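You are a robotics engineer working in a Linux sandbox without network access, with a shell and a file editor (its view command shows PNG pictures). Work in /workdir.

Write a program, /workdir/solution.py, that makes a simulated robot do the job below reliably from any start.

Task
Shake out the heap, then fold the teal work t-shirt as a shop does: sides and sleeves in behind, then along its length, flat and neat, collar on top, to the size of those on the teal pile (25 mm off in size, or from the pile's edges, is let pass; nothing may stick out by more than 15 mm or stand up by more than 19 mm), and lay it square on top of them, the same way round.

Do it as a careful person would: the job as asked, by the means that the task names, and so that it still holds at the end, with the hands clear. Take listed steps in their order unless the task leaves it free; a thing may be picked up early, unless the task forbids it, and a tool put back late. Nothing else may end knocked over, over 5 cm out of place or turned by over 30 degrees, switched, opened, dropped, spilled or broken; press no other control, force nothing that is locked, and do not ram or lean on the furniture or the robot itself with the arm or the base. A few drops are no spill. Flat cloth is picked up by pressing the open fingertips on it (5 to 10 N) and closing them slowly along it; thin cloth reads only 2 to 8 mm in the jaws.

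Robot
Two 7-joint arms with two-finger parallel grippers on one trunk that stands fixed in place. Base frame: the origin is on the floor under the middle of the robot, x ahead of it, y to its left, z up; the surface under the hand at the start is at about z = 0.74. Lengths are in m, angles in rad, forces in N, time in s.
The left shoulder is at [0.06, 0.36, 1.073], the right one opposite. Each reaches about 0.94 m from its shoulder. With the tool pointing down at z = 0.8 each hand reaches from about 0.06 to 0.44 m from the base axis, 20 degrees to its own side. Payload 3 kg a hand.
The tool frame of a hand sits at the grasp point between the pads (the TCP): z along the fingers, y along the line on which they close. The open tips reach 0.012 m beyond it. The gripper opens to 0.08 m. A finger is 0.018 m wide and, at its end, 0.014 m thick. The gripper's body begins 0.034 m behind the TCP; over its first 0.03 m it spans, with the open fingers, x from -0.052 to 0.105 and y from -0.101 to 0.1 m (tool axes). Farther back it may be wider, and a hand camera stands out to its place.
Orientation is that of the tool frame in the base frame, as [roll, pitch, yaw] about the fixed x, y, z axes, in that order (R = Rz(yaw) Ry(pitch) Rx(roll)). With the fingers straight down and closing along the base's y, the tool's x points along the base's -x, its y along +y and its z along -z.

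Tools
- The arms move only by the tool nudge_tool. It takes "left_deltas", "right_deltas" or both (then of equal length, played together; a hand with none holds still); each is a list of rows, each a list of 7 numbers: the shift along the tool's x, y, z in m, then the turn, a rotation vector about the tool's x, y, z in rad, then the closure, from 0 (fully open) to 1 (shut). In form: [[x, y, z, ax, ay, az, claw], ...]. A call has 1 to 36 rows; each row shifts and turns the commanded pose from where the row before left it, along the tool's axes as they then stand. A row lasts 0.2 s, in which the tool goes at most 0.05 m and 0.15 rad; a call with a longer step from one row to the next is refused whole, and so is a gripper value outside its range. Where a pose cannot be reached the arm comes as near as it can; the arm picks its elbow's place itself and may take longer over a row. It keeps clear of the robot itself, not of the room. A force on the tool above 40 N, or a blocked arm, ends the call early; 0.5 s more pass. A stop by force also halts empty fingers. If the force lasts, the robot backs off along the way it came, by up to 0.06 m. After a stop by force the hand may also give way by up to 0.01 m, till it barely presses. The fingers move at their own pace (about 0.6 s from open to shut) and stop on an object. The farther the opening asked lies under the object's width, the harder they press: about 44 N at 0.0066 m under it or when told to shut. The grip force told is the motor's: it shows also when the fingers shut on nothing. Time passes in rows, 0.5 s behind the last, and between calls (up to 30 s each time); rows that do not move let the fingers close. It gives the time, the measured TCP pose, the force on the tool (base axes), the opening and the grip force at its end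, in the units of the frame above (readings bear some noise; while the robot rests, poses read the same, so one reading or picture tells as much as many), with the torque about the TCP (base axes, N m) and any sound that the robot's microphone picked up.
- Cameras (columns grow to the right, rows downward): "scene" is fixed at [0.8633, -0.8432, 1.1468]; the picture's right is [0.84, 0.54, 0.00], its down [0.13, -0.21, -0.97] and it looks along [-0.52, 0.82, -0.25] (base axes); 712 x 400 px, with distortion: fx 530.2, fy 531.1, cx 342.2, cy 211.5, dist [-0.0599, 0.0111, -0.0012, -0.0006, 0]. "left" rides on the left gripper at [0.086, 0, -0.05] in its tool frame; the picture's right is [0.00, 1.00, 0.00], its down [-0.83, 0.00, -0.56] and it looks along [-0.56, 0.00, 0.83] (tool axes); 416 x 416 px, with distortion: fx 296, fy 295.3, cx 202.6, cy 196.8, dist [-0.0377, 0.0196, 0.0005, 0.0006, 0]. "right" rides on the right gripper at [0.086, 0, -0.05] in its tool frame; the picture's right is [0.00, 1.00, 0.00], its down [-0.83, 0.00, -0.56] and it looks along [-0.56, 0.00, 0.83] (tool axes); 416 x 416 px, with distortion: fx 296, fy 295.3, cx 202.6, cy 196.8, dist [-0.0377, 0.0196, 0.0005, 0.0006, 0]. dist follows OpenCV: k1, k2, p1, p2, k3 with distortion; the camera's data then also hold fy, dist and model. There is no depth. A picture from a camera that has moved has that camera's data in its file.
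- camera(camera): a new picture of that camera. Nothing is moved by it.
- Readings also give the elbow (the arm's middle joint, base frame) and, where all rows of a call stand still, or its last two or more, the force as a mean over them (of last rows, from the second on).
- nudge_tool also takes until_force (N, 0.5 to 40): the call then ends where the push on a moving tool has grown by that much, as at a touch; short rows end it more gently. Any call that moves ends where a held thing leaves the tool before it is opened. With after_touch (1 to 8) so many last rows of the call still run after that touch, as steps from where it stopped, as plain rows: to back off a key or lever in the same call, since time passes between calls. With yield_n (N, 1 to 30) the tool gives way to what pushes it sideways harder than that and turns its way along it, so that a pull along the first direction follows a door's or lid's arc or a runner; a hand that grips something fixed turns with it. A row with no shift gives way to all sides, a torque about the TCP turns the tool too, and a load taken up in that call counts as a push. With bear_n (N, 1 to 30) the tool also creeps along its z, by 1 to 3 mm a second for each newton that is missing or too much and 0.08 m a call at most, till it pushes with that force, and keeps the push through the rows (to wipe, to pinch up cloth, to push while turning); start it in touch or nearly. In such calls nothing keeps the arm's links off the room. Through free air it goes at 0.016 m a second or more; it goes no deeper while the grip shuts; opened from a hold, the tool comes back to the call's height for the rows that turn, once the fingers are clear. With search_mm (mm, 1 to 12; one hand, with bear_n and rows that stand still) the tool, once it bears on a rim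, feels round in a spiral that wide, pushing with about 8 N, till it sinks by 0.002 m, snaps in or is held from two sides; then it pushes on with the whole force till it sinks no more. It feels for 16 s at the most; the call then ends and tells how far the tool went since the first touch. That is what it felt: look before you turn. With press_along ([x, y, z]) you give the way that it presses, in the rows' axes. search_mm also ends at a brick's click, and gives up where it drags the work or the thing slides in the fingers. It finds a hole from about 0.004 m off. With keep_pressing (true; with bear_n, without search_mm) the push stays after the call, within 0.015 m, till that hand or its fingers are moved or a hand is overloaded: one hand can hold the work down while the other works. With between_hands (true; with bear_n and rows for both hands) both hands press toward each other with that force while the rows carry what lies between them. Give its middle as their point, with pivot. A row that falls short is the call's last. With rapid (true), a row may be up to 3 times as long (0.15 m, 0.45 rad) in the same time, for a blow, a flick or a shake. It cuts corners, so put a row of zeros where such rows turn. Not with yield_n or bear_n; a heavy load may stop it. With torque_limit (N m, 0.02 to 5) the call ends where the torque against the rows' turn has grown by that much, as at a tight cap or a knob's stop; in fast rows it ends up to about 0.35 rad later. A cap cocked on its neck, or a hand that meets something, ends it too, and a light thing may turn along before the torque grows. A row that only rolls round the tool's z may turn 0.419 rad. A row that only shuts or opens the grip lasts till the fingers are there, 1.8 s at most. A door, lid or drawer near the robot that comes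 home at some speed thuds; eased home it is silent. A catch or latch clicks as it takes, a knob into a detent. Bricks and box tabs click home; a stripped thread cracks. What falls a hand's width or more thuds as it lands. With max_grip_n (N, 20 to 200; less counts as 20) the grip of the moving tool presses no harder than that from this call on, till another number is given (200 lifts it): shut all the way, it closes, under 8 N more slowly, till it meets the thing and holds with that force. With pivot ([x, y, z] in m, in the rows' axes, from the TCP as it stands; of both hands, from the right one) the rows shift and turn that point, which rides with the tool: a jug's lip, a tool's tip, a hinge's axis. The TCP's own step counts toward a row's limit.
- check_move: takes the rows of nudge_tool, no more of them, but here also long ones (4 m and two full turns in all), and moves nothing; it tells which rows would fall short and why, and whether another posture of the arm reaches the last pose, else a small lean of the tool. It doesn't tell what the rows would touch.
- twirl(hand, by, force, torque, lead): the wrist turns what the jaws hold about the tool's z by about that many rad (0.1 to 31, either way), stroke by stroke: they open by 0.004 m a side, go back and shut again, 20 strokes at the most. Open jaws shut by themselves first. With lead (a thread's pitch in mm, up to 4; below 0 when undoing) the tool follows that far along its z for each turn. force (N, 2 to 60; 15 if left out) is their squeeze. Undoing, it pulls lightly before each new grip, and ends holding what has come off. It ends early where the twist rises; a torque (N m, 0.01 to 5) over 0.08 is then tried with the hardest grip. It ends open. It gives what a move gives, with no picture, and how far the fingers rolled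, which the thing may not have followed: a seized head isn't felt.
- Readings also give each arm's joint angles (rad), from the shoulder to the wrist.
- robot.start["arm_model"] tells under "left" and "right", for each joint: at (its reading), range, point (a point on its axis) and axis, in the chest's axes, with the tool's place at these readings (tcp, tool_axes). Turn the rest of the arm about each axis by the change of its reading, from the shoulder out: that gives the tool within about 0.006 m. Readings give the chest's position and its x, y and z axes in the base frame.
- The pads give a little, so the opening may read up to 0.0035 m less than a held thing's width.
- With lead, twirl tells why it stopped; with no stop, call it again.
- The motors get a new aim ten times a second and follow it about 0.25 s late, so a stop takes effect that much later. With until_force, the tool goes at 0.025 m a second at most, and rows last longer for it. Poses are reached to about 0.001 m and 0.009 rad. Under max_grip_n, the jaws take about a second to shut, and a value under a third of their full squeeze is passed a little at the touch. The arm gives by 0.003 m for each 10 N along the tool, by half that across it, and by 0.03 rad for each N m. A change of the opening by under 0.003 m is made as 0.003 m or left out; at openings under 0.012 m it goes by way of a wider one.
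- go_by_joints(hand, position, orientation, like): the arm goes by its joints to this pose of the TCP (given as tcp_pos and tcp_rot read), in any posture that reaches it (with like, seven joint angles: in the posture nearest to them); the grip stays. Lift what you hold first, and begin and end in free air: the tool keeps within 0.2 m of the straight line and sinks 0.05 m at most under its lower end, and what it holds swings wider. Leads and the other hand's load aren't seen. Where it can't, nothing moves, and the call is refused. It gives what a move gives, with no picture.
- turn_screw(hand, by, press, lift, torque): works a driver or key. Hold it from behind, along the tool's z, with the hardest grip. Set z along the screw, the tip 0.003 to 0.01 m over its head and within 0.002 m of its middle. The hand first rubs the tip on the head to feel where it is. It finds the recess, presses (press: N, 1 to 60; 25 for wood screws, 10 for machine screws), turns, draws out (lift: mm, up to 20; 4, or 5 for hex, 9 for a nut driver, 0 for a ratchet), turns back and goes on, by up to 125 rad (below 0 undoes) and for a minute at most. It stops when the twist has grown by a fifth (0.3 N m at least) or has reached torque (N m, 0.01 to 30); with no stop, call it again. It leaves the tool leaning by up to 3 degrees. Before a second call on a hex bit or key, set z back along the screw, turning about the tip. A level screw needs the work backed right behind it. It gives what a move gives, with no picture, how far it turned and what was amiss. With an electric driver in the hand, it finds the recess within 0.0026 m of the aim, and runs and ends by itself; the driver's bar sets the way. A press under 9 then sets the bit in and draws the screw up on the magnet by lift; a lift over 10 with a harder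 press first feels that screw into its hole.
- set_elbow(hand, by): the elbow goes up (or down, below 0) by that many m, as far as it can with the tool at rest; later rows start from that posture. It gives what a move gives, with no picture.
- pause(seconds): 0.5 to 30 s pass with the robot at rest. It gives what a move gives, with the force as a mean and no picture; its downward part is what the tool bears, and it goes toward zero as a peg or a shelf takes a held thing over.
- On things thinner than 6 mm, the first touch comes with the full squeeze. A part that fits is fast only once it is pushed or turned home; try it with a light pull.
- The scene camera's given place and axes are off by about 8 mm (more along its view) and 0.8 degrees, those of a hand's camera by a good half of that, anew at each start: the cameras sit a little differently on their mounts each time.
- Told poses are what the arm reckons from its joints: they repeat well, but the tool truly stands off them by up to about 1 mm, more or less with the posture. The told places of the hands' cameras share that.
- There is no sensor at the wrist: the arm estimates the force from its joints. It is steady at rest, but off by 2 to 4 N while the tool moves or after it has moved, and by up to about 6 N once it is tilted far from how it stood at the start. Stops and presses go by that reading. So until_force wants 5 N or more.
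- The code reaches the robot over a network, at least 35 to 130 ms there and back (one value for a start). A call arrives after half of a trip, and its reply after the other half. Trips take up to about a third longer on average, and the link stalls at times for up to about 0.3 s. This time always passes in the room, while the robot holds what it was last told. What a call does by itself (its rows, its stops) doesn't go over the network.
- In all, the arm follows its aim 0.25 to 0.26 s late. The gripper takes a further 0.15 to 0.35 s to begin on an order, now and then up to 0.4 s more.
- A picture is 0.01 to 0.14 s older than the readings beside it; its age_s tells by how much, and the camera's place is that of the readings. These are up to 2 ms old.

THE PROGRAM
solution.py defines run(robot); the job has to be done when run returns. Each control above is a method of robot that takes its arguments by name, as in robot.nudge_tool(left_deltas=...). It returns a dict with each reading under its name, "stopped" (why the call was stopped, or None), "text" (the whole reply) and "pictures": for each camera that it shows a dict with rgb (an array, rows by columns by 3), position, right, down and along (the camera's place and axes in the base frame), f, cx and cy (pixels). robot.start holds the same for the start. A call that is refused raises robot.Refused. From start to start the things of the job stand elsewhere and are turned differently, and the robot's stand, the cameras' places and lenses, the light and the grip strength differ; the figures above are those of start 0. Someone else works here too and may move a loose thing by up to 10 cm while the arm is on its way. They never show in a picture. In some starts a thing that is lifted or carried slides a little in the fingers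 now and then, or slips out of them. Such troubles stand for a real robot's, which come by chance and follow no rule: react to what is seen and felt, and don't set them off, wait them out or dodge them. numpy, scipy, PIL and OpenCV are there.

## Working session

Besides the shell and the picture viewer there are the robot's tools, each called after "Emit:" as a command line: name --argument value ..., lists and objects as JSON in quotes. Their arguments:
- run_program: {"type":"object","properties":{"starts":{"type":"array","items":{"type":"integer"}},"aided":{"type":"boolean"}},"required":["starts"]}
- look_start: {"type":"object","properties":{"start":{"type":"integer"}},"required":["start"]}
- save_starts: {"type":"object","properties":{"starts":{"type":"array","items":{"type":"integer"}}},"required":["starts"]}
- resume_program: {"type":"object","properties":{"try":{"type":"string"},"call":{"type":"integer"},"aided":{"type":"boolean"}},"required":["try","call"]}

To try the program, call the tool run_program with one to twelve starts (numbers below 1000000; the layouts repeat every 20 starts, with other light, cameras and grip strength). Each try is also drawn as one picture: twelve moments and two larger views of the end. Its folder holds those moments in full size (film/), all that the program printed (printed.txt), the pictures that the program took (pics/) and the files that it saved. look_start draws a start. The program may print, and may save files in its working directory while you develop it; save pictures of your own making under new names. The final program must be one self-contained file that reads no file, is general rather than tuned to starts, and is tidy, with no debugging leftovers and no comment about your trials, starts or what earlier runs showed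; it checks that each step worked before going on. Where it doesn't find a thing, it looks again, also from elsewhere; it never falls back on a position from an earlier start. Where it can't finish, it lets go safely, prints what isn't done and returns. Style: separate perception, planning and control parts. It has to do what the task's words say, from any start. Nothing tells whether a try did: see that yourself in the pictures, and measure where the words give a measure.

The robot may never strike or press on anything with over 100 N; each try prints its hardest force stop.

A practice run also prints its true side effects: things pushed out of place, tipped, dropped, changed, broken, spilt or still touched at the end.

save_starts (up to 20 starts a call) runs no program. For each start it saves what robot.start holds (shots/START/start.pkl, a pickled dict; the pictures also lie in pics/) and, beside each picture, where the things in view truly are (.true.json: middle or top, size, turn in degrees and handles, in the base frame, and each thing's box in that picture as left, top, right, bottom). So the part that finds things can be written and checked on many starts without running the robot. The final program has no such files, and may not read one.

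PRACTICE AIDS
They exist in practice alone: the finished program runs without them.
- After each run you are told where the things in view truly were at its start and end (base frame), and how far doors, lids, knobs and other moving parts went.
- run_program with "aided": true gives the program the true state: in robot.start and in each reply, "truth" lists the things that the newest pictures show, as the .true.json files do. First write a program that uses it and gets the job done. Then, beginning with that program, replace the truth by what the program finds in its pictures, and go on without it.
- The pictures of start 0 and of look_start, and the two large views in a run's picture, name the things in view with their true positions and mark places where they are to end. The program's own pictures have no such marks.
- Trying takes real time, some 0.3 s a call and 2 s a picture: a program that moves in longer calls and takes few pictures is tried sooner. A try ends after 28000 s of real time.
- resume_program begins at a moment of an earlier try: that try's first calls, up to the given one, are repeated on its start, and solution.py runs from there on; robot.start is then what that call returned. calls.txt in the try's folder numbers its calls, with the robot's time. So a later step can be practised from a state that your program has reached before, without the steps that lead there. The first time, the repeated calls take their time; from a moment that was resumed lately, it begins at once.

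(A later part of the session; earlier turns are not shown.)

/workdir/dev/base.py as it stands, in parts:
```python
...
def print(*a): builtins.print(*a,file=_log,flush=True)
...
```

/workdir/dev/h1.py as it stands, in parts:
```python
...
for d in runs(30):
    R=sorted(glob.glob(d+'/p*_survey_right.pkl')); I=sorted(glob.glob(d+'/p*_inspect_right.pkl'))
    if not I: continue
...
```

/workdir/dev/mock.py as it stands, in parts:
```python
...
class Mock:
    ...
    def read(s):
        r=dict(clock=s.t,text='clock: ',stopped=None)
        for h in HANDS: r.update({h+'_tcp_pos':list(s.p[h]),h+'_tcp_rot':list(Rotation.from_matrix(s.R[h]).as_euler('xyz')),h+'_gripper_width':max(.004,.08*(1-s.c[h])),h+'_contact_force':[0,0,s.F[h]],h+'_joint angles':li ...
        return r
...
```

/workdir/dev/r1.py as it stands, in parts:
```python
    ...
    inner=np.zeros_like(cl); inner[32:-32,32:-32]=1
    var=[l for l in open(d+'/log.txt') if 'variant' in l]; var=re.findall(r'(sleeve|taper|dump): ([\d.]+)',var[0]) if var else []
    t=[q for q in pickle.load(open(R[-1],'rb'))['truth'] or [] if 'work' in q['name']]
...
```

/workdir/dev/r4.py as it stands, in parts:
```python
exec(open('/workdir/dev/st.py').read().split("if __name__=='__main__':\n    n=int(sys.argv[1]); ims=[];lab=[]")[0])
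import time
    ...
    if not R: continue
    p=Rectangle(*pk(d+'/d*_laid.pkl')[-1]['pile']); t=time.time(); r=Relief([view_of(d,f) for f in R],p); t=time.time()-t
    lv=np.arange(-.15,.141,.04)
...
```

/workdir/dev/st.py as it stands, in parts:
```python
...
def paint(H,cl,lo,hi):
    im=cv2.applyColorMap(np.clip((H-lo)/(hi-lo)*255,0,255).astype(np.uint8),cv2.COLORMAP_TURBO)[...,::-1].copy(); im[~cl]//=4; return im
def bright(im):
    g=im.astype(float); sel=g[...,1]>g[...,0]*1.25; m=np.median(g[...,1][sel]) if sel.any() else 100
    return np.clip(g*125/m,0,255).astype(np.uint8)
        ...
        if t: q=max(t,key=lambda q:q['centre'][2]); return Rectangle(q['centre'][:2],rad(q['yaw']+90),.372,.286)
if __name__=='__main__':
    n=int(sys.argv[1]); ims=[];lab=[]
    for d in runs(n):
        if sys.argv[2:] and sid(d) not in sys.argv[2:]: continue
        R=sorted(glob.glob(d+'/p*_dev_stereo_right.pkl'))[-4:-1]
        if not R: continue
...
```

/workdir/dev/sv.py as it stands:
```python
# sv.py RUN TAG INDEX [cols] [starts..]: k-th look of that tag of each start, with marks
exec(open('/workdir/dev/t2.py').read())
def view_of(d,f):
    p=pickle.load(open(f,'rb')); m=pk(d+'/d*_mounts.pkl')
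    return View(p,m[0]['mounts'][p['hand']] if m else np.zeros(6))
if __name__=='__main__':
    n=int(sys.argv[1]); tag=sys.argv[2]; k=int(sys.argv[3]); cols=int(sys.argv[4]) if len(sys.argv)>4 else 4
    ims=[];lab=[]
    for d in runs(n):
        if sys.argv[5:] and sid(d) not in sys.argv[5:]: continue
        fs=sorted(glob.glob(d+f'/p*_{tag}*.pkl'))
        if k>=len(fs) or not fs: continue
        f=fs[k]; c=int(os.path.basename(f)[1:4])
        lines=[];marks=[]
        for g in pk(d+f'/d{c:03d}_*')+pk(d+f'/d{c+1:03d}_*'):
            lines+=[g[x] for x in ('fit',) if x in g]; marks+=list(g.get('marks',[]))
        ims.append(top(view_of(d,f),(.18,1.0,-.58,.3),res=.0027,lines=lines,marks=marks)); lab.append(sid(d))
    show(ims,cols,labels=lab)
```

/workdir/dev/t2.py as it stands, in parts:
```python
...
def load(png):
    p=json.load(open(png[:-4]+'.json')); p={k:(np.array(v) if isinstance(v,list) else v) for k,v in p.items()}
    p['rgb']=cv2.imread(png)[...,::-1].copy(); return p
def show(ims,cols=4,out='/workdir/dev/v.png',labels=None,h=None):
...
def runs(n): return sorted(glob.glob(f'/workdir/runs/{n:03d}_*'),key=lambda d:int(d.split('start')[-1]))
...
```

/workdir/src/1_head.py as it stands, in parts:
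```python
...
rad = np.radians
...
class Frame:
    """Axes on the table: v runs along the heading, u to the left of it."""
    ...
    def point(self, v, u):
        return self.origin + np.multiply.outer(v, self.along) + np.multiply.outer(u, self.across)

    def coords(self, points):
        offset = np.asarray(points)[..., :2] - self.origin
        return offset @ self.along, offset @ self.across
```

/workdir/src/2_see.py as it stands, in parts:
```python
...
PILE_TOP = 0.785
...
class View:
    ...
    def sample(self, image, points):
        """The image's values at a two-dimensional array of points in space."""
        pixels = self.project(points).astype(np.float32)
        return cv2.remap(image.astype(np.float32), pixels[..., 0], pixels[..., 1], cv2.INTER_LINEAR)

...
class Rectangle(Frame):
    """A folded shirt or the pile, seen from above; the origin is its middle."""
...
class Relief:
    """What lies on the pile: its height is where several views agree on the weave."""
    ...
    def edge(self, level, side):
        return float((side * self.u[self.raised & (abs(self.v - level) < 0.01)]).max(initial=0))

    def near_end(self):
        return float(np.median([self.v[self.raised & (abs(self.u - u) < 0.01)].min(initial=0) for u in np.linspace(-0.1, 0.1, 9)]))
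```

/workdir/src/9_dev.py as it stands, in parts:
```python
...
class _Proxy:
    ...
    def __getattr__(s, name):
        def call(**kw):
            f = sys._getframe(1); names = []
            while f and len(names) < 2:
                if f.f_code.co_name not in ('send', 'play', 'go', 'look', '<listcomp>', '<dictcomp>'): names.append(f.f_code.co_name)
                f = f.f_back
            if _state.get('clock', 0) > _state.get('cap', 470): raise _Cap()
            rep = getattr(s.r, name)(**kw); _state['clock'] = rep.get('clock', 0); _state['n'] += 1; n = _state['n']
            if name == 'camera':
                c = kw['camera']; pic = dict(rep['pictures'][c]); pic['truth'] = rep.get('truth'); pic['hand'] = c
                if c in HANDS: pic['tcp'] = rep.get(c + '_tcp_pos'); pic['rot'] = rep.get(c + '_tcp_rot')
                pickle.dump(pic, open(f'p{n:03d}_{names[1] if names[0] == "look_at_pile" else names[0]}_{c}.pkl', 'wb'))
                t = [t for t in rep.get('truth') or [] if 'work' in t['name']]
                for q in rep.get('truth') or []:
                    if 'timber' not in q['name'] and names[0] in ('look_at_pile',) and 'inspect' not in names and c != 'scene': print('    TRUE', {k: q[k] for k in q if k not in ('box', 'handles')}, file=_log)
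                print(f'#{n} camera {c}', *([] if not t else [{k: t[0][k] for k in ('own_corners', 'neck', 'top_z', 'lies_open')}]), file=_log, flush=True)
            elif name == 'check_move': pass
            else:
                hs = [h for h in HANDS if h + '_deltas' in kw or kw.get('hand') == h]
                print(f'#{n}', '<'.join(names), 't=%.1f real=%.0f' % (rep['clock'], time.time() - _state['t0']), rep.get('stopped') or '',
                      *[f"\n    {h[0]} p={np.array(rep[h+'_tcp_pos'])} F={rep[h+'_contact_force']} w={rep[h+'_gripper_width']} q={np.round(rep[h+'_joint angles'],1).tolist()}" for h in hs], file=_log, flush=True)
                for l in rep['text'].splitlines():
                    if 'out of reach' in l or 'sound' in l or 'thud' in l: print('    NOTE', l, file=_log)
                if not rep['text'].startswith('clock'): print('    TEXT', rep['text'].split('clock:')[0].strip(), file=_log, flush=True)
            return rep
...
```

Emit:
run_program --starts '[60,61,63,64,65,66,68,72,74,75,76,77]' --aided true

```text
start 60: the program ran to its end; ended at 380 s after 171 calls; force stops 0; side effects: none; picture: runs/032_start60/film.png
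truly, at the start (base frame, m): teal work t-shirt middle [0.519, -0.235, 0.781], its own corners (two of the hem, then the upper outer ends) [[0.424, -0.248, 0.749], [0.527, -0.213, 0.741], [0.433, -0.342, 0.748], [0.444, -0.171, 0.741]], the middle of its top edge [0.625, -0.269, 0.744], 12% lying open; folded teal t-shirt middle [0.501, -0.737, 0.778], turned -94.0 degrees; folded teal t-shirt middle [0.506, -0.751, 0.758], turned -97.0 degrees; laundry board middle [0.501, -0.743, 0.744], turned -95.0 degrees
truly, at the end (base frame, m): teal work t-shirt middle [0.539, -0.73, 0.794], its own corners (two of the hem, then the upper outer ends) [[0.673, -0.552, 0.751], [0.625, -0.908, 0.757], [0.644, -0.85, 0.796], [0.659, -0.658, 0.794]], the middle of its top edge [0.712, -0.738, 0.773], 34% lying open; folded teal t-shirt middle [0.517, -0.722, 0.778], turned -93.0 degrees

start 61: the program ran to its end; ended at 428 s after 180 calls; force stops 0; side effects: none; picture: runs/032_start61/film.png
truly, at the start (base frame, m): teal work t-shirt middle [0.531, -0.265, 0.781], its own corners (two of the hem, then the upper outer ends) [[0.626, -0.252, 0.749], [0.523, -0.287, 0.741], [0.617, -0.158, 0.748], [0.606, -0.329, 0.741]], the middle of its top edge [0.425, -0.231, 0.744], 12% lying open
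truly, at the end (base frame, m): teal work t-shirt middle [0.538, -0.74, 0.797], its own corners (two of the hem, then the upper outer ends) [[0.646, -0.546, 0.766], [0.602, -0.937, 0.742], [0.64, -0.827, 0.8], [0.622, -0.59, 0.8]], the middle of its top edge [0.709, -0.765, 0.765], 34% lying open; folded teal t-shirt middle [0.504, -0.733, 0.778], turned -85.0 degrees

start 63: the program ran to its end; ended at 410 s after 178 calls; force stops 0; side effects: none; picture: runs/032_start63/film.png
truly, at the start (base frame, m): teal work t-shirt middle [0.519, -0.235, 0.781], its own corners (two of the hem, then the upper outer ends) [[0.424, -0.248, 0.749], [0.527, -0.213, 0.741], [0.433, -0.342, 0.748], [0.444, -0.171, 0.741]], the middle of its top edge [0.625, -0.27, 0.744], 12% lying open; folded teal t-shirt middle [0.507, -0.689, 0.778], turned -103.0 degrees; folded teal t-shirt middle [0.509, -0.694, 0.758], turned -105.0 degrees; laundry board middle [0.506, -0.694, 0.744], turned -104.0 degrees
truly, at the end (base frame, m): teal work t-shirt middle [0.517, -0.687, 0.796], its own corners (two of the hem, then the upper outer ends) [[0.648, -0.583, 0.805], [0.592, -0.91, 0.754], [0.616, -0.797, 0.795], [0.623, -0.613, 0.794]], the middle of its top edge [0.694, -0.722, 0.79], 35% lying open; folded teal t-shirt middle [0.517, -0.681, 0.778], turned -101.0 degrees

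start 64: the program ran to its end; ended at 395 s after 181 calls; force stops 0; side effects: none; picture: runs/032_start64/film.png
truly, at the start (base frame, m): teal work t-shirt middle [0.531, -0.265, 0.781], its own corners (two of the hem, then the upper outer ends) [[0.626, -0.252, 0.749], [0.523, -0.287, 0.741], [0.617, -0.158, 0.748], [0.606, -0.329, 0.741]], the middle of its top edge [0.425, -0.231, 0.744], 12% lying open; folded teal t-shirt middle [0.514, -0.659, 0.778], turned -92.0 degrees; folded teal t-shirt middle [0.519, -0.67, 0.758], turned -95.0 degrees; laundry board middle [0.513, -0.665, 0.744], turned -93.0 degrees
truly, at the end (base frame, m): teal work t-shirt middle [0.509, -0.643, 0.794], its own corners (two of the hem, then the upper outer ends) [[0.656, -0.512, 0.779], [0.6, -0.825, 0.779], [0.617, -0.779, 0.799], [0.619, -0.559, 0.795]], the middle of its top edge [0.684, -0.66, 0.79], 35% lying open; folded teal t-shirt middle [0.505, -0.649, 0.778], turned -98.0 degrees

start 65: the program ran to its end; ended at 390 s after 179 calls; force stops 0; side effects: tee board was pushed out of place; picture: runs/032_start65/film.png
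truly, at the start (base frame, m): teal work t-shirt middle [0.531, -0.265, 0.781], its own corners (two of the hem, then the upper outer ends) [[0.626, -0.252, 0.749], [0.523, -0.287, 0.741], [0.617, -0.158, 0.748], [0.606, -0.329, 0.741]], the middle of its top edge [0.425, -0.231, 0.744], 12% lying open; folded teal t-shirt middle [0.504, -0.653, 0.778], turned -76.0 degrees; folded teal t-shirt middle [0.508, -0.656, 0.758], turned -79.0 degrees; laundry board middle [0.505, -0.659, 0.744], turned -78.0 degrees
truly, at the end (base frame, m): teal work t-shirt middle [0.492, -0.641, 0.79], its own corners (two of the hem, then the upper outer ends) [[0.565, -0.433, 0.75], [0.613, -0.822, 0.743], [0.603, -0.713, 0.788], [0.589, -0.506, 0.8]], the middle of its top edge [0.672, -0.639, 0.778], 36% lying open; folded teal t-shirt middle [0.477, -0.658, 0.776], turned -79.0 degrees

start 66: the program ran to its end; ended at 307 s after 129 calls; force stops 0; side effects: tee board was pushed out of place; picture: runs/032_start66/film.png
truly, at the start (base frame, m): teal work t-shirt middle [0.531, -0.265, 0.781], its own corners (two of the hem, then the upper outer ends) [[0.626, -0.253, 0.749], [0.523, -0.287, 0.741], [0.617, -0.158, 0.748], [0.606, -0.33, 0.741]], the middle of its top edge [0.425, -0.231, 0.744], 12% lying open; folded teal t-shirt middle [0.507, -0.707, 0.778], turned -80.0 degrees; folded teal t-shirt middle [0.512, -0.706, 0.758], turned -82.0 degrees; laundry board middle [0.508, -0.713, 0.744], turned -81.0 degrees
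truly, at the end (base frame, m): teal work t-shirt middle [0.473, -0.454, 0.8], its own corners (two of the hem, then the upper outer ends) [[0.577, -0.27, 0.774], [0.615, -0.567, 0.795], [0.588, -0.57, 0.798], [0.552, -0.368, 0.802]], the middle of its top edge [0.647, -0.429, 0.79], 32% lying open; folded teal t-shirt middle [0.485, -0.446, 0.778], turned -80.0 degrees; folded teal t-shirt middle [0.49, -0.445, 0.758], turned -83.0 degrees; laundry board middle [0.486, -0.452, 0.744], turned -81.0 degrees
Trouble: the left hand does not find the table

start 68: the program ran to its end; ended at 311 s after 129 calls; force stops 0; side effects: tee board was pushed out of place; picture: runs/032_start68/film.png
truly, at the start (base frame, m): teal work t-shirt middle [0.531, -0.265, 0.781], its own corners (two of the hem, then the upper outer ends) [[0.626, -0.252, 0.749], [0.523, -0.287, 0.741], [0.617, -0.158, 0.748], [0.606, -0.329, 0.741]], the middle of its top edge [0.425, -0.231, 0.744], 12% lying open; folded teal t-shirt middle [0.491, -0.651, 0.778], turned -91.0 degrees; folded teal t-shirt middle [0.497, -0.66, 0.758], turned -93.0 degrees; laundry board middle [0.491, -0.656, 0.744], turned -92.0 degrees
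truly, at the end (base frame, m): teal work t-shirt middle [0.472, -0.435, 0.8], its own corners (two of the hem, then the upper outer ends) [[0.592, -0.32, 0.806], [0.602, -0.525, 0.798], [0.579, -0.524, 0.799], [0.559, -0.397, 0.796]], the middle of its top edge [0.649, -0.412, 0.79], 31% lying open; folded teal t-shirt middle [0.483, -0.431, 0.778], turned -80.0 degrees; folded teal t-shirt middle [0.487, -0.43, 0.758], turned -82.0 degrees; laundry board middle [0.484, -0.437, 0.744], turned -81.0 degrees
Trouble: the left hand does not find the table

start 72: the program ran to its end; ended at 380 s after 179 calls; force stops 1, the hardest at 40 N; side effects: tee board was pushed out of place; picture: runs/032_start72/film.png
truly, at the start (base frame, m): teal work t-shirt middle [0.519, -0.235, 0.781], its own corners (two of the hem, then the upper outer ends) [[0.424, -0.248, 0.749], [0.527, -0.213, 0.741], [0.433, -0.342, 0.748], [0.444, -0.171, 0.741]], the middle of its top edge [0.625, -0.269, 0.744], 12% lying open; folded teal t-shirt middle [0.523, -0.676, 0.778], turned -91.0 degrees; folded teal t-shirt middle [0.528, -0.687, 0.758], turned -94.0 degrees; laundry board middle [0.523, -0.682, 0.744], turned -92.0 degrees
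truly, at the end (base frame, m): teal work t-shirt middle [0.548, -0.495, 0.79], its own corners (two of the hem, then the upper outer ends) [[0.676, -0.311, 0.742], [0.628, -0.639, 0.746], [0.63, -0.577, 0.77], [0.672, -0.388, 0.752]], the middle of its top edge [0.696, -0.555, 0.749], 31% lying open; folded teal t-shirt middle [0.465, -0.448, 0.778], turned -79.0 degrees; folded teal t-shirt middle [0.492, -0.443, 0.758], turned -83.0 degrees; laundry board middle [0.489, -0.449, 0.744], turned -81.0 degrees
Trouble: the left hand did not get to its place

start 74: the program ran to its end; ended at 404 s after 181 calls; force stops 0; side effects: tee board was pushed out of place; picture: runs/032_start74/film.png
truly, at the start (base frame, m): teal work t-shirt middle [0.519, -0.235, 0.781], its own corners (two of the hem, then the upper outer ends) [[0.424, -0.248, 0.749], [0.527, -0.213, 0.741], [0.433, -0.342, 0.748], [0.444, -0.171, 0.741]], the middle of its top edge [0.625, -0.269, 0.744], 12% lying open; folded teal t-shirt middle [0.513, -0.711, 0.778], turned -107.0 degrees; folded teal t-shirt middle [0.513, -0.712, 0.758], turned -109.0 degrees
truly, at the end (base frame, m): teal work t-shirt middle [0.512, -0.433, 0.797], its own corners (two of the hem, then the upper outer ends) [[0.607, -0.304, 0.796], [0.674, -0.584, 0.753], [0.668, -0.529, 0.795], [0.593, -0.348, 0.793]], the middle of its top edge [0.684, -0.367, 0.79], 34% lying open; folded teal t-shirt middle [0.508, -0.436, 0.778], turned -80.0 degrees; folded teal t-shirt middle [0.513, -0.435, 0.758], turned -83.0 degrees; laundry board middle [0.509, -0.441, 0.744], turned -81.0 degrees
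Trouble: the right hand does not find the table

start 75: the program ran to its end; ended at 298 s after 117 calls; force stops 0; side effects: tee board was pushed out of place; picture: runs/032_start75/film.png
truly, at the start (base frame, m): teal work t-shirt middle [0.519, -0.235, 0.781], its own corners (two of the hem, then the upper outer ends) [[0.424, -0.248, 0.749], [0.527, -0.213, 0.741], [0.433, -0.342, 0.748], [0.444, -0.171, 0.741]], the middle of its top edge [0.625, -0.269, 0.744], 12% lying open; folded teal t-shirt middle [0.474, -0.72, 0.778], turned -89.0 degrees; folded teal t-shirt middle [0.48, -0.728, 0.758], turned -92.0 degrees; laundry board middle [0.474, -0.725, 0.744], turned -91.0 degrees
truly, at the end (base frame, m): teal work t-shirt middle [0.471, -0.441, 0.799], its own corners (two of the hem, then the upper outer ends) [[0.576, -0.262, 0.791], [0.636, -0.539, 0.793], [0.58, -0.508, 0.793], [0.553, -0.385, 0.801]], the middle of its top edge [0.65, -0.424, 0.79], 31% lying open; folded teal t-shirt middle [0.486, -0.434, 0.778], turned -80.0 degrees; folded teal t-shirt middle [0.49, -0.433, 0.758], turned -83.0 degrees; laundry board middle [0.487, -0.439, 0.744], turned -81.0 degrees
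Trouble: stopped in row 8 (left hand): the arm was blocked (arm near the other arm); the commanded pose is now the measured one

start 76: the program ran to its end; ended at 325 s after 130 calls; force stops 0; side effects: tee board was pushed out of place; picture: runs/032_start76/film.png
truly, at the start (base frame, m): teal work t-shirt middle [0.519, -0.235, 0.781], its own corners (two of the hem, then the upper outer ends) [[0.424, -0.248, 0.749], [0.527, -0.213, 0.741], [0.433, -0.342, 0.748], [0.444, -0.171, 0.741]], the middle of its top edge [0.625, -0.269, 0.744], 12% lying open; folded teal t-shirt middle [0.528, -0.682, 0.778], turned -90.0 degrees; folded teal t-shirt middle [0.534, -0.691, 0.758], turned -93.0 degrees
truly, at the end (base frame, m): teal work t-shirt middle [0.481, -0.444, 0.799], its own corners (two of the hem, then the upper outer ends) [[0.586, -0.334, 0.798], [0.623, -0.591, 0.781], [0.59, -0.494, 0.794], [0.569, -0.369, 0.8]], the middle of its top edge [0.663, -0.445, 0.79], 31% lying open; folded teal t-shirt middle [0.486, -0.434, 0.778], turned -80.0 degrees; folded teal t-shirt middle [0.491, -0.433, 0.758], turned -82.0 degrees; laundry board middle [0.487, -0.439, 0.744], turned -81.0 degrees
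Trouble: the left hand does not find the table

start 77: the program ran to its end; ended at 394 s after 176 calls; force stops 1, the hardest at 40 N; side effects: tee board was pushed out of place; picture: runs/032_start77/film.png
truly, at the start (base frame, m): teal work t-shirt middle [0.531, -0.265, 0.781], its own corners (two of the hem, then the upper outer ends) [[0.626, -0.252, 0.749], [0.523, -0.287, 0.741], [0.617, -0.158, 0.748], [0.606, -0.329, 0.741]], the middle of its top edge [0.425, -0.231, 0.744], 12% lying open
truly, at the end (base frame, m): teal work t-shirt middle [0.48, -0.729, 0.789], its own corners (two of the hem, then the upper outer ends) [[0.548, -0.519, 0.756], [0.632, -0.87, 0.789], [0.602, -0.849, 0.789], [0.584, -0.568, 0.773]], the middle of its top edge [0.646, -0.707, 0.786], 34% lying open; folded teal t-shirt middle [0.484, -0.743, 0.774], turned -83.0 degrees
```

```bash
cd /workdir; cat > dev/r5.py <<'E'
# r5.py RUN [stage..]: relief at each inspection
exec(open('/workdir/dev/st.py').read().split("if __name__=='__main__':\n    n=int(sys.argv[1]); ims=[];lab=[]")[0])
n=int(sys.argv[1]); stages=[int(a) for a in sys.argv[2].split(',')] if sys.argv[2:] else [0]; ims=[];lab=[]
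for d in runs(n):
    if sys.argv[3:] and sid(d) not in sys.argv[3:]: continue
    F=sorted(glob.glob(d+'/p*_inspect_right.pkl')); L=pk(d+'/d*_laid.pkl')
    var=[l for l in open(d+'/log.txt') if 'variant' in l]; var=dict(re.findall(r'(\w+): ([-\d.]+)',var[0])) if var else {}
    print(sid(d),{k:var[k] for k in var if k in os.environ.get('K','taper,dump').split(',')})
    for k in range(len(F)//3):
        R=F[3*k:3*k+3]; p=Rectangle(*L[k]['pile']); vs=[view_of(d,f) for f in R]; r=Relief(vs,p)
        t=[q for q in pickle.load(open(R[-1],'rb'))['truth'] or [] if 'work' in q['name']]
        oc=np.array(p.coords(np.array(t[0]['own_corners']))).T if t else []
        lv=(-.14,-.05,.04,.12)
        print('  ',k,'L',[int(1000*r.edge(l,1)) for l in lv],'R',[int(1000*r.edge(l,-1)) for l in lv],'near',round(1000*r.near_end()),'far',int(1000*r.v[r.cloth].max()),'h',np.round(1000*np.percentile(r.height[r.raised],[50,99.5,100])),*([] if not t else ['top',round(t[0]['top_z']*1000-785),np.round(oc*1000).astype(int).tolist()]))
        if k not in stages and not(-1 in stages and k==len(F)//3-1): continue
        rgb=vs[-1].sample(vs[-1].rgb,np.dstack([p.point(r.v,r.u),PILE_TOP+np.where(r.cloth,r.height,.01)]))
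        for im in (bright(rgb),paint(r.height,r.cloth,0,.05)):
            im=cv2.resize(im,None,fx=1.25,fy=1.25); px=lambda v,u:(int((u+.21)*625),int((v+.25)*625)); cv2.rectangle(im,px(-p.length/2,-p.width/2),px(p.length/2,p.width/2),(255,255,255),1); ims.append(im); lab.append(f'{sid(d)}.{k}')
            for j,c in enumerate(oc): cv2.circle(im,px(*c),3,(255,0,255) if j<2 else (255,255,0),-1)
show(ims,6,labels=lab)
E
python3 dev/r5.py 32 0; grep -h "length fold" runs/032*/log.txt
```

```text
60 {'taper': '-0.008', 'dump': '0.200'}
   0 L [138, 148, 162, 168] R [127, 133, 157, 145] near -180 far 176 h [24. 36. 38.] top 38 [[118, 166], [101, -173], [94, -103], [80, 71]]
   1 L [140, 142, 152, 164] R [129, 147, 157, 145] near -182 far 178 h [24. 35. 36.] top 38 [[118, 167], [97, -175], [94, -103], [80, 70]]
   2 L [138, 150, 166, 182] R [135, 161, 163, 167] near -182 far 184 h [20. 33. 34.] top 37 [[128, 186], [106, -177], [121, -117], [122, 76]]
61 {'taper': '-0.008', 'dump': '0.200'}
   0 L [128, 128, 138, 140] R [137, 147, 147, 145] near -178 far 184 h [27. 39. 39.] top 42 [[122, 103], [102, -166], [92, -85], [94, 50]]
   1 L [126, 126, 134, 140] R [139, 143, 149, 147] near -180 far 184 h [25. 36. 37.] top 39 [[120, 103], [102, -167], [92, -86], [94, 49]]
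   2 L [128, 136, 158, 172] R [135, 155, 179, 175] near -172 far 192 h [23. 44. 45.] top 47 [[126, 185], [75, -213], [117, -100], [109, 137]]
63 {'taper': '0.006', 'dump': '0.150'}
   0 L [128, 132, 140, 144] R [137, 147, 153, 147] near -172 far 180 h [22. 35. 49.] top 44 [[126, 91], [128, -134], [88, -75], [73, 55]]
   1 L [128, 134, 138, 142] R [139, 145, 153, 147] near -176 far 182 h [24. 36. 45.] top 37 [[125, 91], [128, -135], [88, -76], [72, 55]]
   2 L [136, 152, 166, 170] R [139, 155, 163, 159] near -170 far 200 h [22. 37. 40.] top 44 [[117, 126], [124, -204], [126, -90], [97, 91]]
64 {'taper': '0.006', 'dump': '0.200'}
   0 L [148, 152, 166, 164] R [143, 153, 149, 153] near -170 far 196 h [20. 33. 35.] top 38 [[126, 121], [115, -169], [116, -95], [93, 47]]
   1 L [144, 150, 164, 166] R [145, 155, 153, 155] near -170 far 198 h [18. 30. 37.] top 34 [[126, 121], [113, -167], [116, -95], [93, 47]]
   2 L [152, 168, 164, 156] R [139, 159, 167, 163] near -170 far 198 h [17. 35. 37.] top 41 [[127, 158], [126, -160], [135, -110], [100, 104]]
65 {'taper': '-0.008', 'dump': '0.200'}
   0 L [146, 158, 170, 156] R [133, 141, 151, 161] near -166 far 208 h [19. 30. 31.] top 39 [[130, 163], [122, -166], [109, -76], [138, 102]]
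   1 L [142, 156, 168, 154] R [139, 143, 153, 161] near -166 far 204 h [20. 29. 29.] top 32 [[129, 162], [123, -167], [109, -76], [139, 103]]
   2 L [138, 152, 164, 154] R [141, 163, 175, 175] near -164 far 210 h [20. 37. 38.] top 41 [[136, 163], [103, -202], [120, -91], [150, 100]]
66 {'taper': '0.006', 'dump': '0.150'}
   0 L [140, 148, 160, 164] R [137, 145, 151, 149] near -176 far 182 h [23. 41. 42.] top 45 [[129, 161], [112, -138], [86, -135], [88, 69]]
68 {'taper': '0.006', 'dump': '0.200'}
   0 L [138, 140, 150, 156] R [135, 149, 141, 147] near -170 far 186 h [25. 39. 44.] top 41 [[129, 94], [109, -112], [85, -106], [85, 22]]
72 {'taper': '-0.008', 'dump': '0.150'}
   0 L [132, 150, 168, 184] R [133, 149, 139, 149] near -180 far 178 h [23. 34. 36.] top 38 [[133, 195], [132, -128], [93, -104], [133, 66]]
   1 L [130, 146, 168, 184] R [135, 151, 141, 145] near -180 far 180 h [23. 34. 45.] top 35 [[135, 193], [133, -129], [93, -104], [133, 65]]
74 {'taper': '0.006', 'dump': '0.150'}
   0 L [130, 140, 150, 156] R [137, 145, 163, 167] near -164 far 202 h [25. 38. 40.] top 41 [[121, 102], [131, -178], [139, -151], [102, 84]]
   1 L [130, 142, 146, 152] R [137, 147, 165, 169] near -168 far 202 h [22. 35. 36.] top 37 [[120, 101], [132, -177], [139, -152], [101, 83]]
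   2 L [136, 150, 172, 164] R [137, 149, 157, 161] near -166 far 208 h [22. 37. 37.] top 37 [[126, 115], [141, -173], [145, -118], [104, 74]]
75 {'taper': '-0.008', 'dump': '0.200'}
76 {'taper': '-0.008', 'dump': '0.150'}
   0 L [136, 134, 142, 148] R [135, 149, 155, 155] near -174 far 192 h [23. 38. 40.] top 43 [[121, 82], [118, -176], [99, -76], [97, 50]]
77 {'taper': '-0.008', 'dump': '0.200'}
   0 L [148, 144, 146, 152] R [131, 133, 141, 141] near -174 far 186 h [24. 48. 53.] top 51 [[111, 128], [106, -135], [96, -111], [78, 34]]
   1 L [146, 138, 140, 154] R [135, 137, 143, 145] near -178 far 186 h [23. 41. 44.] top 42 [[111, 127], [104, -139], [97, -113], [78, 34]]
   2 L [138, 162, 180, 176] R [141, 153, 169, 181] near -168 far 198 h [21. 42. 51.] top 42 [[126, 187], [131, -160], [106, -134], [157, 134]]
  * length fold -0.317 -0.095
  * length fold -0.316 -0.075
  * length fold -0.318 -0.085
  * length fold -0.317 -0.095
  * length fold -0.317 -0.095
  * length fold -0.318 -0.090
  * length fold -0.318 -0.085
  * length fold -0.318 -0.080
  * length fold -0.318 -0.090
  * length fold -0.320 -0.080
  * length fold -0.317 -0.080
  * length fold -0.315 -0.085
```

View /workdir/dev/v.png

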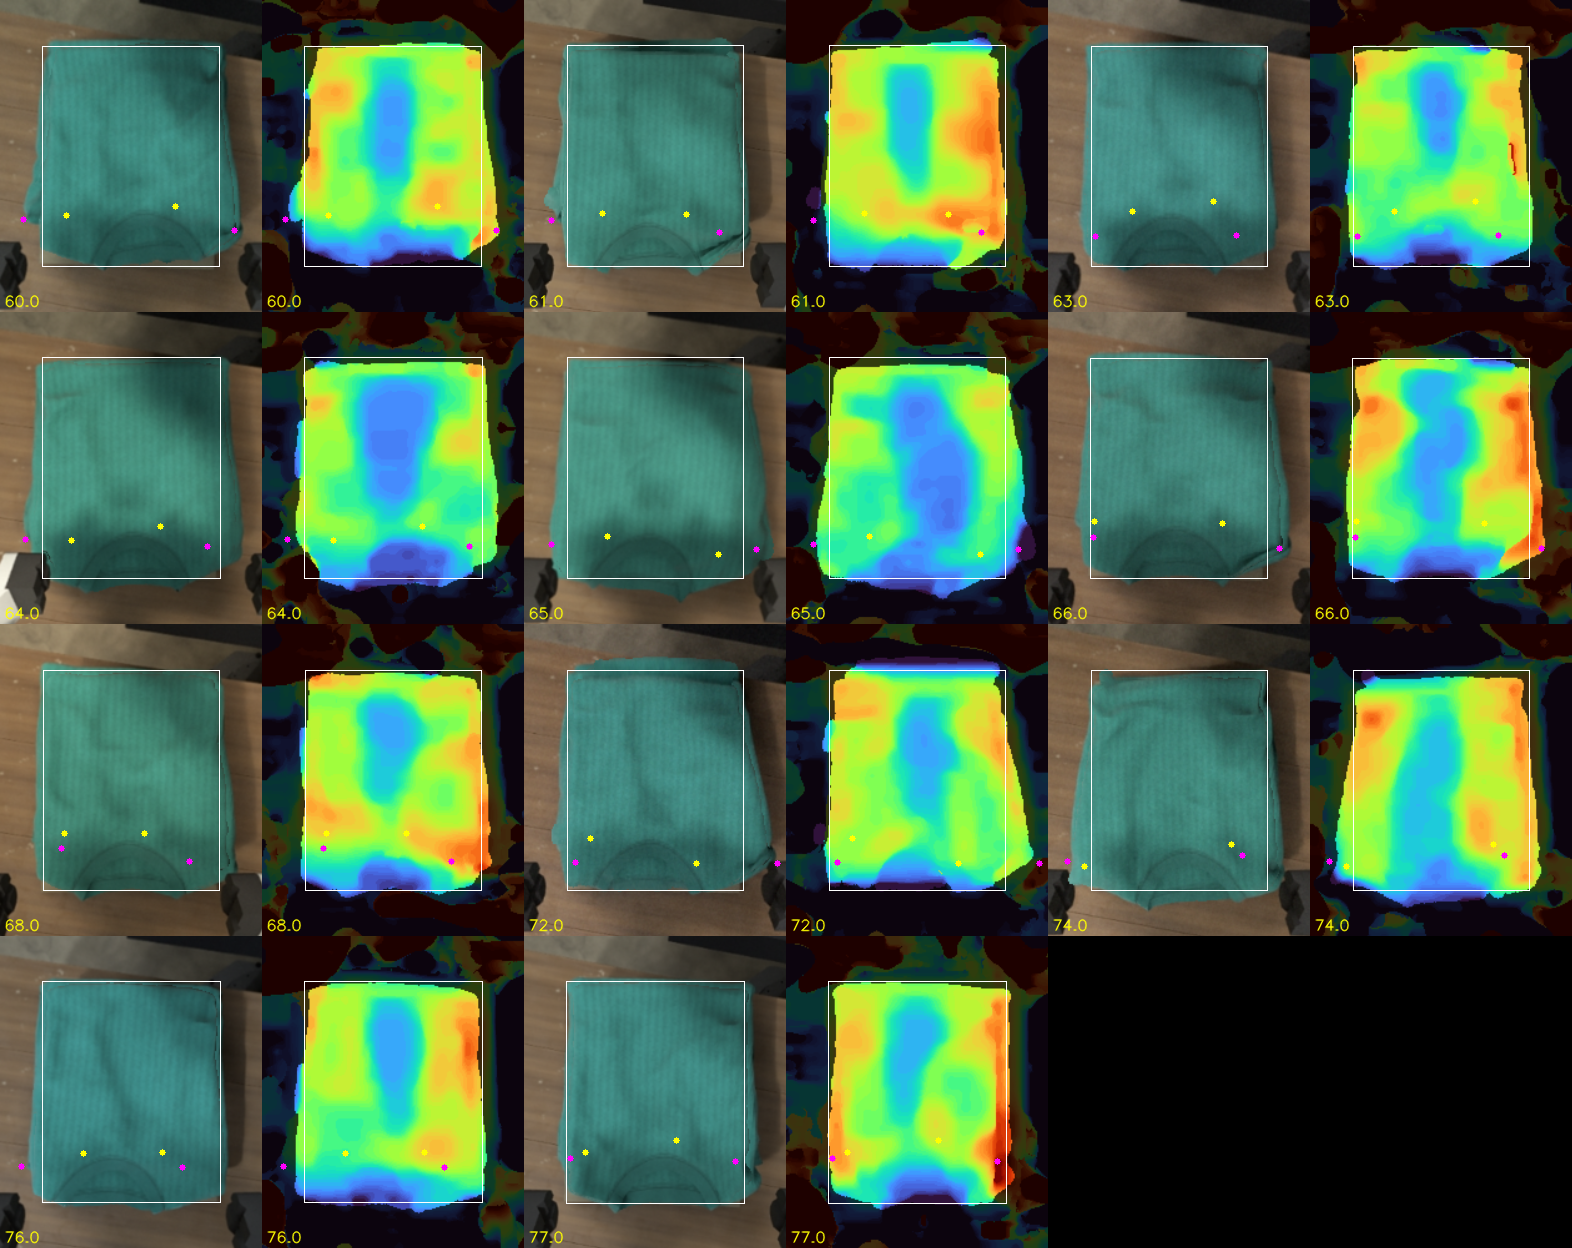

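```bash
cd /workdir; cat > dev/r6.py <<'E'
# r6.py RUN..: strip widths against result
exec(open('/workdir/dev/st.py').read().split("if __name__=='__main__':\n    n=int(sys.argv[1]); ims=[];lab=[]")[0])
import ast
rows=[]
for n in sys.argv[1:]:
  for d in runs(int(n)):
    F=sorted(glob.glob(d+'/p*_inspect_right.pkl'))[:3] or sorted(glob.glob(d+'/p*_dev_stereo_right.pkl'))[-3:]
    if len(F)<3: continue
    log=open(d+'/log.txt').read(); pre=log.split('* length fold')[0]
    e=np.array(ast.literal_eval(re.findall(r'\* edges (.*)',pre)[-1]))
    var=dict(re.findall(r'(\w+): ([-\d.]+)',re.findall('variant.*',log)[0])) if 'variant' in log else {}
    p=Rectangle(*pk(d+'/d*_laid.pkl')[0]['pile']); r=Relief([view_of(d,f) for f in F],p)
    t=[q for q in pickle.load(open(F[-1],'rb'))['truth'] or [] if 'work' in q['name']]
    oc=np.round(1000*np.array(p.coords(np.array(t[0]['own_corners'])))[1]).astype(int) if t else [0]*4
    k=int(re.findall(r'#(\d+) camera',pre)[-1]); ts=[q for q in pickle.load(open(glob.glob(d+f'/p{k:03d}*')[0],'rb'))['truth'] or [] if 'work' in q['name']]
    b=re.findall(r'\* body \[\s*([-\d.]+)\s+([-\d.]+)\s*\] ([-\d.]+)',pre)[-1]; fr=Frame((float(b[0]),float(b[1])),rad(float(b[2])))
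    sc=np.round(1000*np.array(fr.coords(np.array(ts[0]['own_corners'])))[1]).astype(int) if ts else [0]*4
    lv=(-.14,0,.12)
    rows.append((e[:,-2:].sum()/2,f"{sid(d):>3} {var.get('sleeve','')[2:]} {var.get('taper',''):>6} {var.get('dump','')[2:4]} | sh {e[0,0]} {e[1,0]} fold {e[0,5]} {e[1,5]} hem {e[0,-2]} {e[1,-2]} corners {sc} | L {[int(1000*r.edge(l,1)) for l in lv]} R {[int(1000*r.edge(l,-1)) for l in lv]} corners {oc} med {1000*np.median(r.height[r.raised]):.0f} top {t[0]['top_z']*1000-785 if t else 0:.0f}"))
for r in sorted(rows): print(r[1])
E
python3 dev/r6.py 31 32
```

```text
 51 040  0.028 15 | sh 130 128 fold 122 125 hem 109 113 corners [ 16 -46 -93   3] | L [126, 150, 166] R [127, 119, 127] corners [ 78 -79 -87  38] med 29 top 42
 47 055  0.028 03 | sh 129 132 fold 127 128 hem 109 112 corners [   9  -44 -104   -8] | L [134, 150, 170] R [129, 135, 141] corners [ 132 -123 -116   31] med 25 top 44
 53 040  0.028 15 | sh 126 144 fold 127 126 hem 112 113 corners [  34  -40 -119  -15] | L [126, 142, 158] R [125, 139, 145] corners [ 125  -95 -129   12] med 25 top 50
 45 040  0.028 03 | sh 132 128 fold 126 128 hem 111 114 corners [ 24 -46 -27  13] | L [122, 138, 152] R [125, 121, 153] corners [ 42 -27 -57  77] med 26 top 56
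 58 055  0.028 03 | sh 127 146 fold 126 129 hem 111 114 corners [ 17 -25 -23 -19] | L [126, 140, 152] R [123, 145, 155] corners [  78 -118  -47   18] med 29 top 53
 59 040  0.028 15 | sh 127 125 fold 122 124 hem 112 115 corners [ 26  -5 -22  29] | L [124, 130, 136] R [125, 135, 145] corners [ 86 -71 -53  43] med 26 top 42
 41 040  0.028 03 | sh 128 127 fold 126 125 hem 116 118 corners [ 16 -38 -33  36] | L [126, 138, 150] R [119, 133, 151] corners [  85 -128  -98   65] med 26 top 42
 49 040  0.028 09 | sh 133 128 fold 130 129 hem 116 116 corners [ 35 -33 -87 -21] | L [124, 162, 188] R [131, 145, 157] corners [ 167 -104 -109   84] med 25 top 43
 55 040  0.028 03 | sh 133 131 fold 130 129 hem 116 118 corners [ 31 -23 -90   1] | L [120, 116, 92] R [137, 171, 189] corners [   8   51 -153   32] med 30 top 81
 42 055  0.012 15 | sh 136 128 fold 137 137 hem 124 127 corners [ 33 -47 -25  48] | L [134, 136, 146] R [133, 141, 143] corners [ 110 -116  -65   90] med 26 top 45
 46 055  0.028 03 | sh 142 132 fold 135 134 hem 126 127 corners [ 32 -53 -80  44] | L [134, 154, 168] R [133, 135, 141] corners [125 -97 -93  78] med 21 top 42
 50 040  0.012 15 | sh 132 123 fold 130 131 hem 127 127 corners [ 36 -63 -34  26] | L [126, 138, 150] R [129, 137, 139] corners [  62 -117  -77   33] med 27 top 40
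 68 050  0.006 20 | sh 140 138 fold 140 139 hem 134 134 corners [ 52 -70 -91  15] | L [138, 150, 156] R [135, 145, 147] corners [  94 -112 -106   22] med 25 top 41
 66 050  0.006 15 | sh 142 132 fold 141 141 hem 136 138 corners [  73  -93 -104   23] | L [140, 154, 164] R [137, 149, 149] corners [ 161 -138 -135   69] med 23 top 45
 60 050 -0.008 20 | sh 127 120 fold 133 133 hem 134 136 corners [ 63 -93 -58  26] | L [138, 156, 168] R [127, 139, 145] corners [ 166 -173 -103   71] med 24 top 38
 63 050  0.006 15 | sh 133 131 fold 139 138 hem 136 135 corners [ 60 -63 -30  43] | L [128, 134, 144] R [137, 147, 147] corners [  91 -134  -75   55] med 22 top 44
 74 050  0.006 15 | sh 132 129 fold 135 135 hem 135 134 corners [ 35 -68 -31  43] | L [130, 144, 156] R [137, 155, 167] corners [ 102 -178 -151   84] med 25 top 41
 61 050 -0.008 20 | sh 128 120 fold 136 135 hem 140 138 corners [ 72 -91 -39  30] | L [128, 134, 140] R [137, 143, 145] corners [ 103 -166  -85   50] med 27 top 42
 72 050 -0.008 15 | sh 138 123 fold 136 136 hem 142 144 corners [ 79 -64 -61  16] | L [132, 162, 184] R [133, 139, 149] corners [ 195 -128 -104   66] med 23 top 38
 64 050  0.006 20 | sh 142 125 fold 147 148 hem 144 145 corners [ 67 -87 -27  10] | L [148, 160, 164] R [143, 153, 153] corners [ 121 -169  -95   47] med 20 top 38
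 65 050 -0.008 20 | sh 138 128 fold 137 138 hem 142 144 corners [ 73 -98 -30  23] | L [146, 166, 156] R [133, 149, 161] corners [ 163 -166  -76  102] med 19 top 39
 77 050 -0.008 20 | sh 135 118 fold 139 137 hem 144 142 corners [ 65 -88 -89  11] | L [148, 146, 152] R [131, 137, 141] corners [ 128 -135 -111   34] med 24 top 51
 76 050 -0.008 15 | sh 138 129 fold 141 141 hem 147 146 corners [ 73 -85 -22  30] | L [136, 140, 148] R [135, 155, 155] corners [  82 -176  -76   50] med 23 top 43
```

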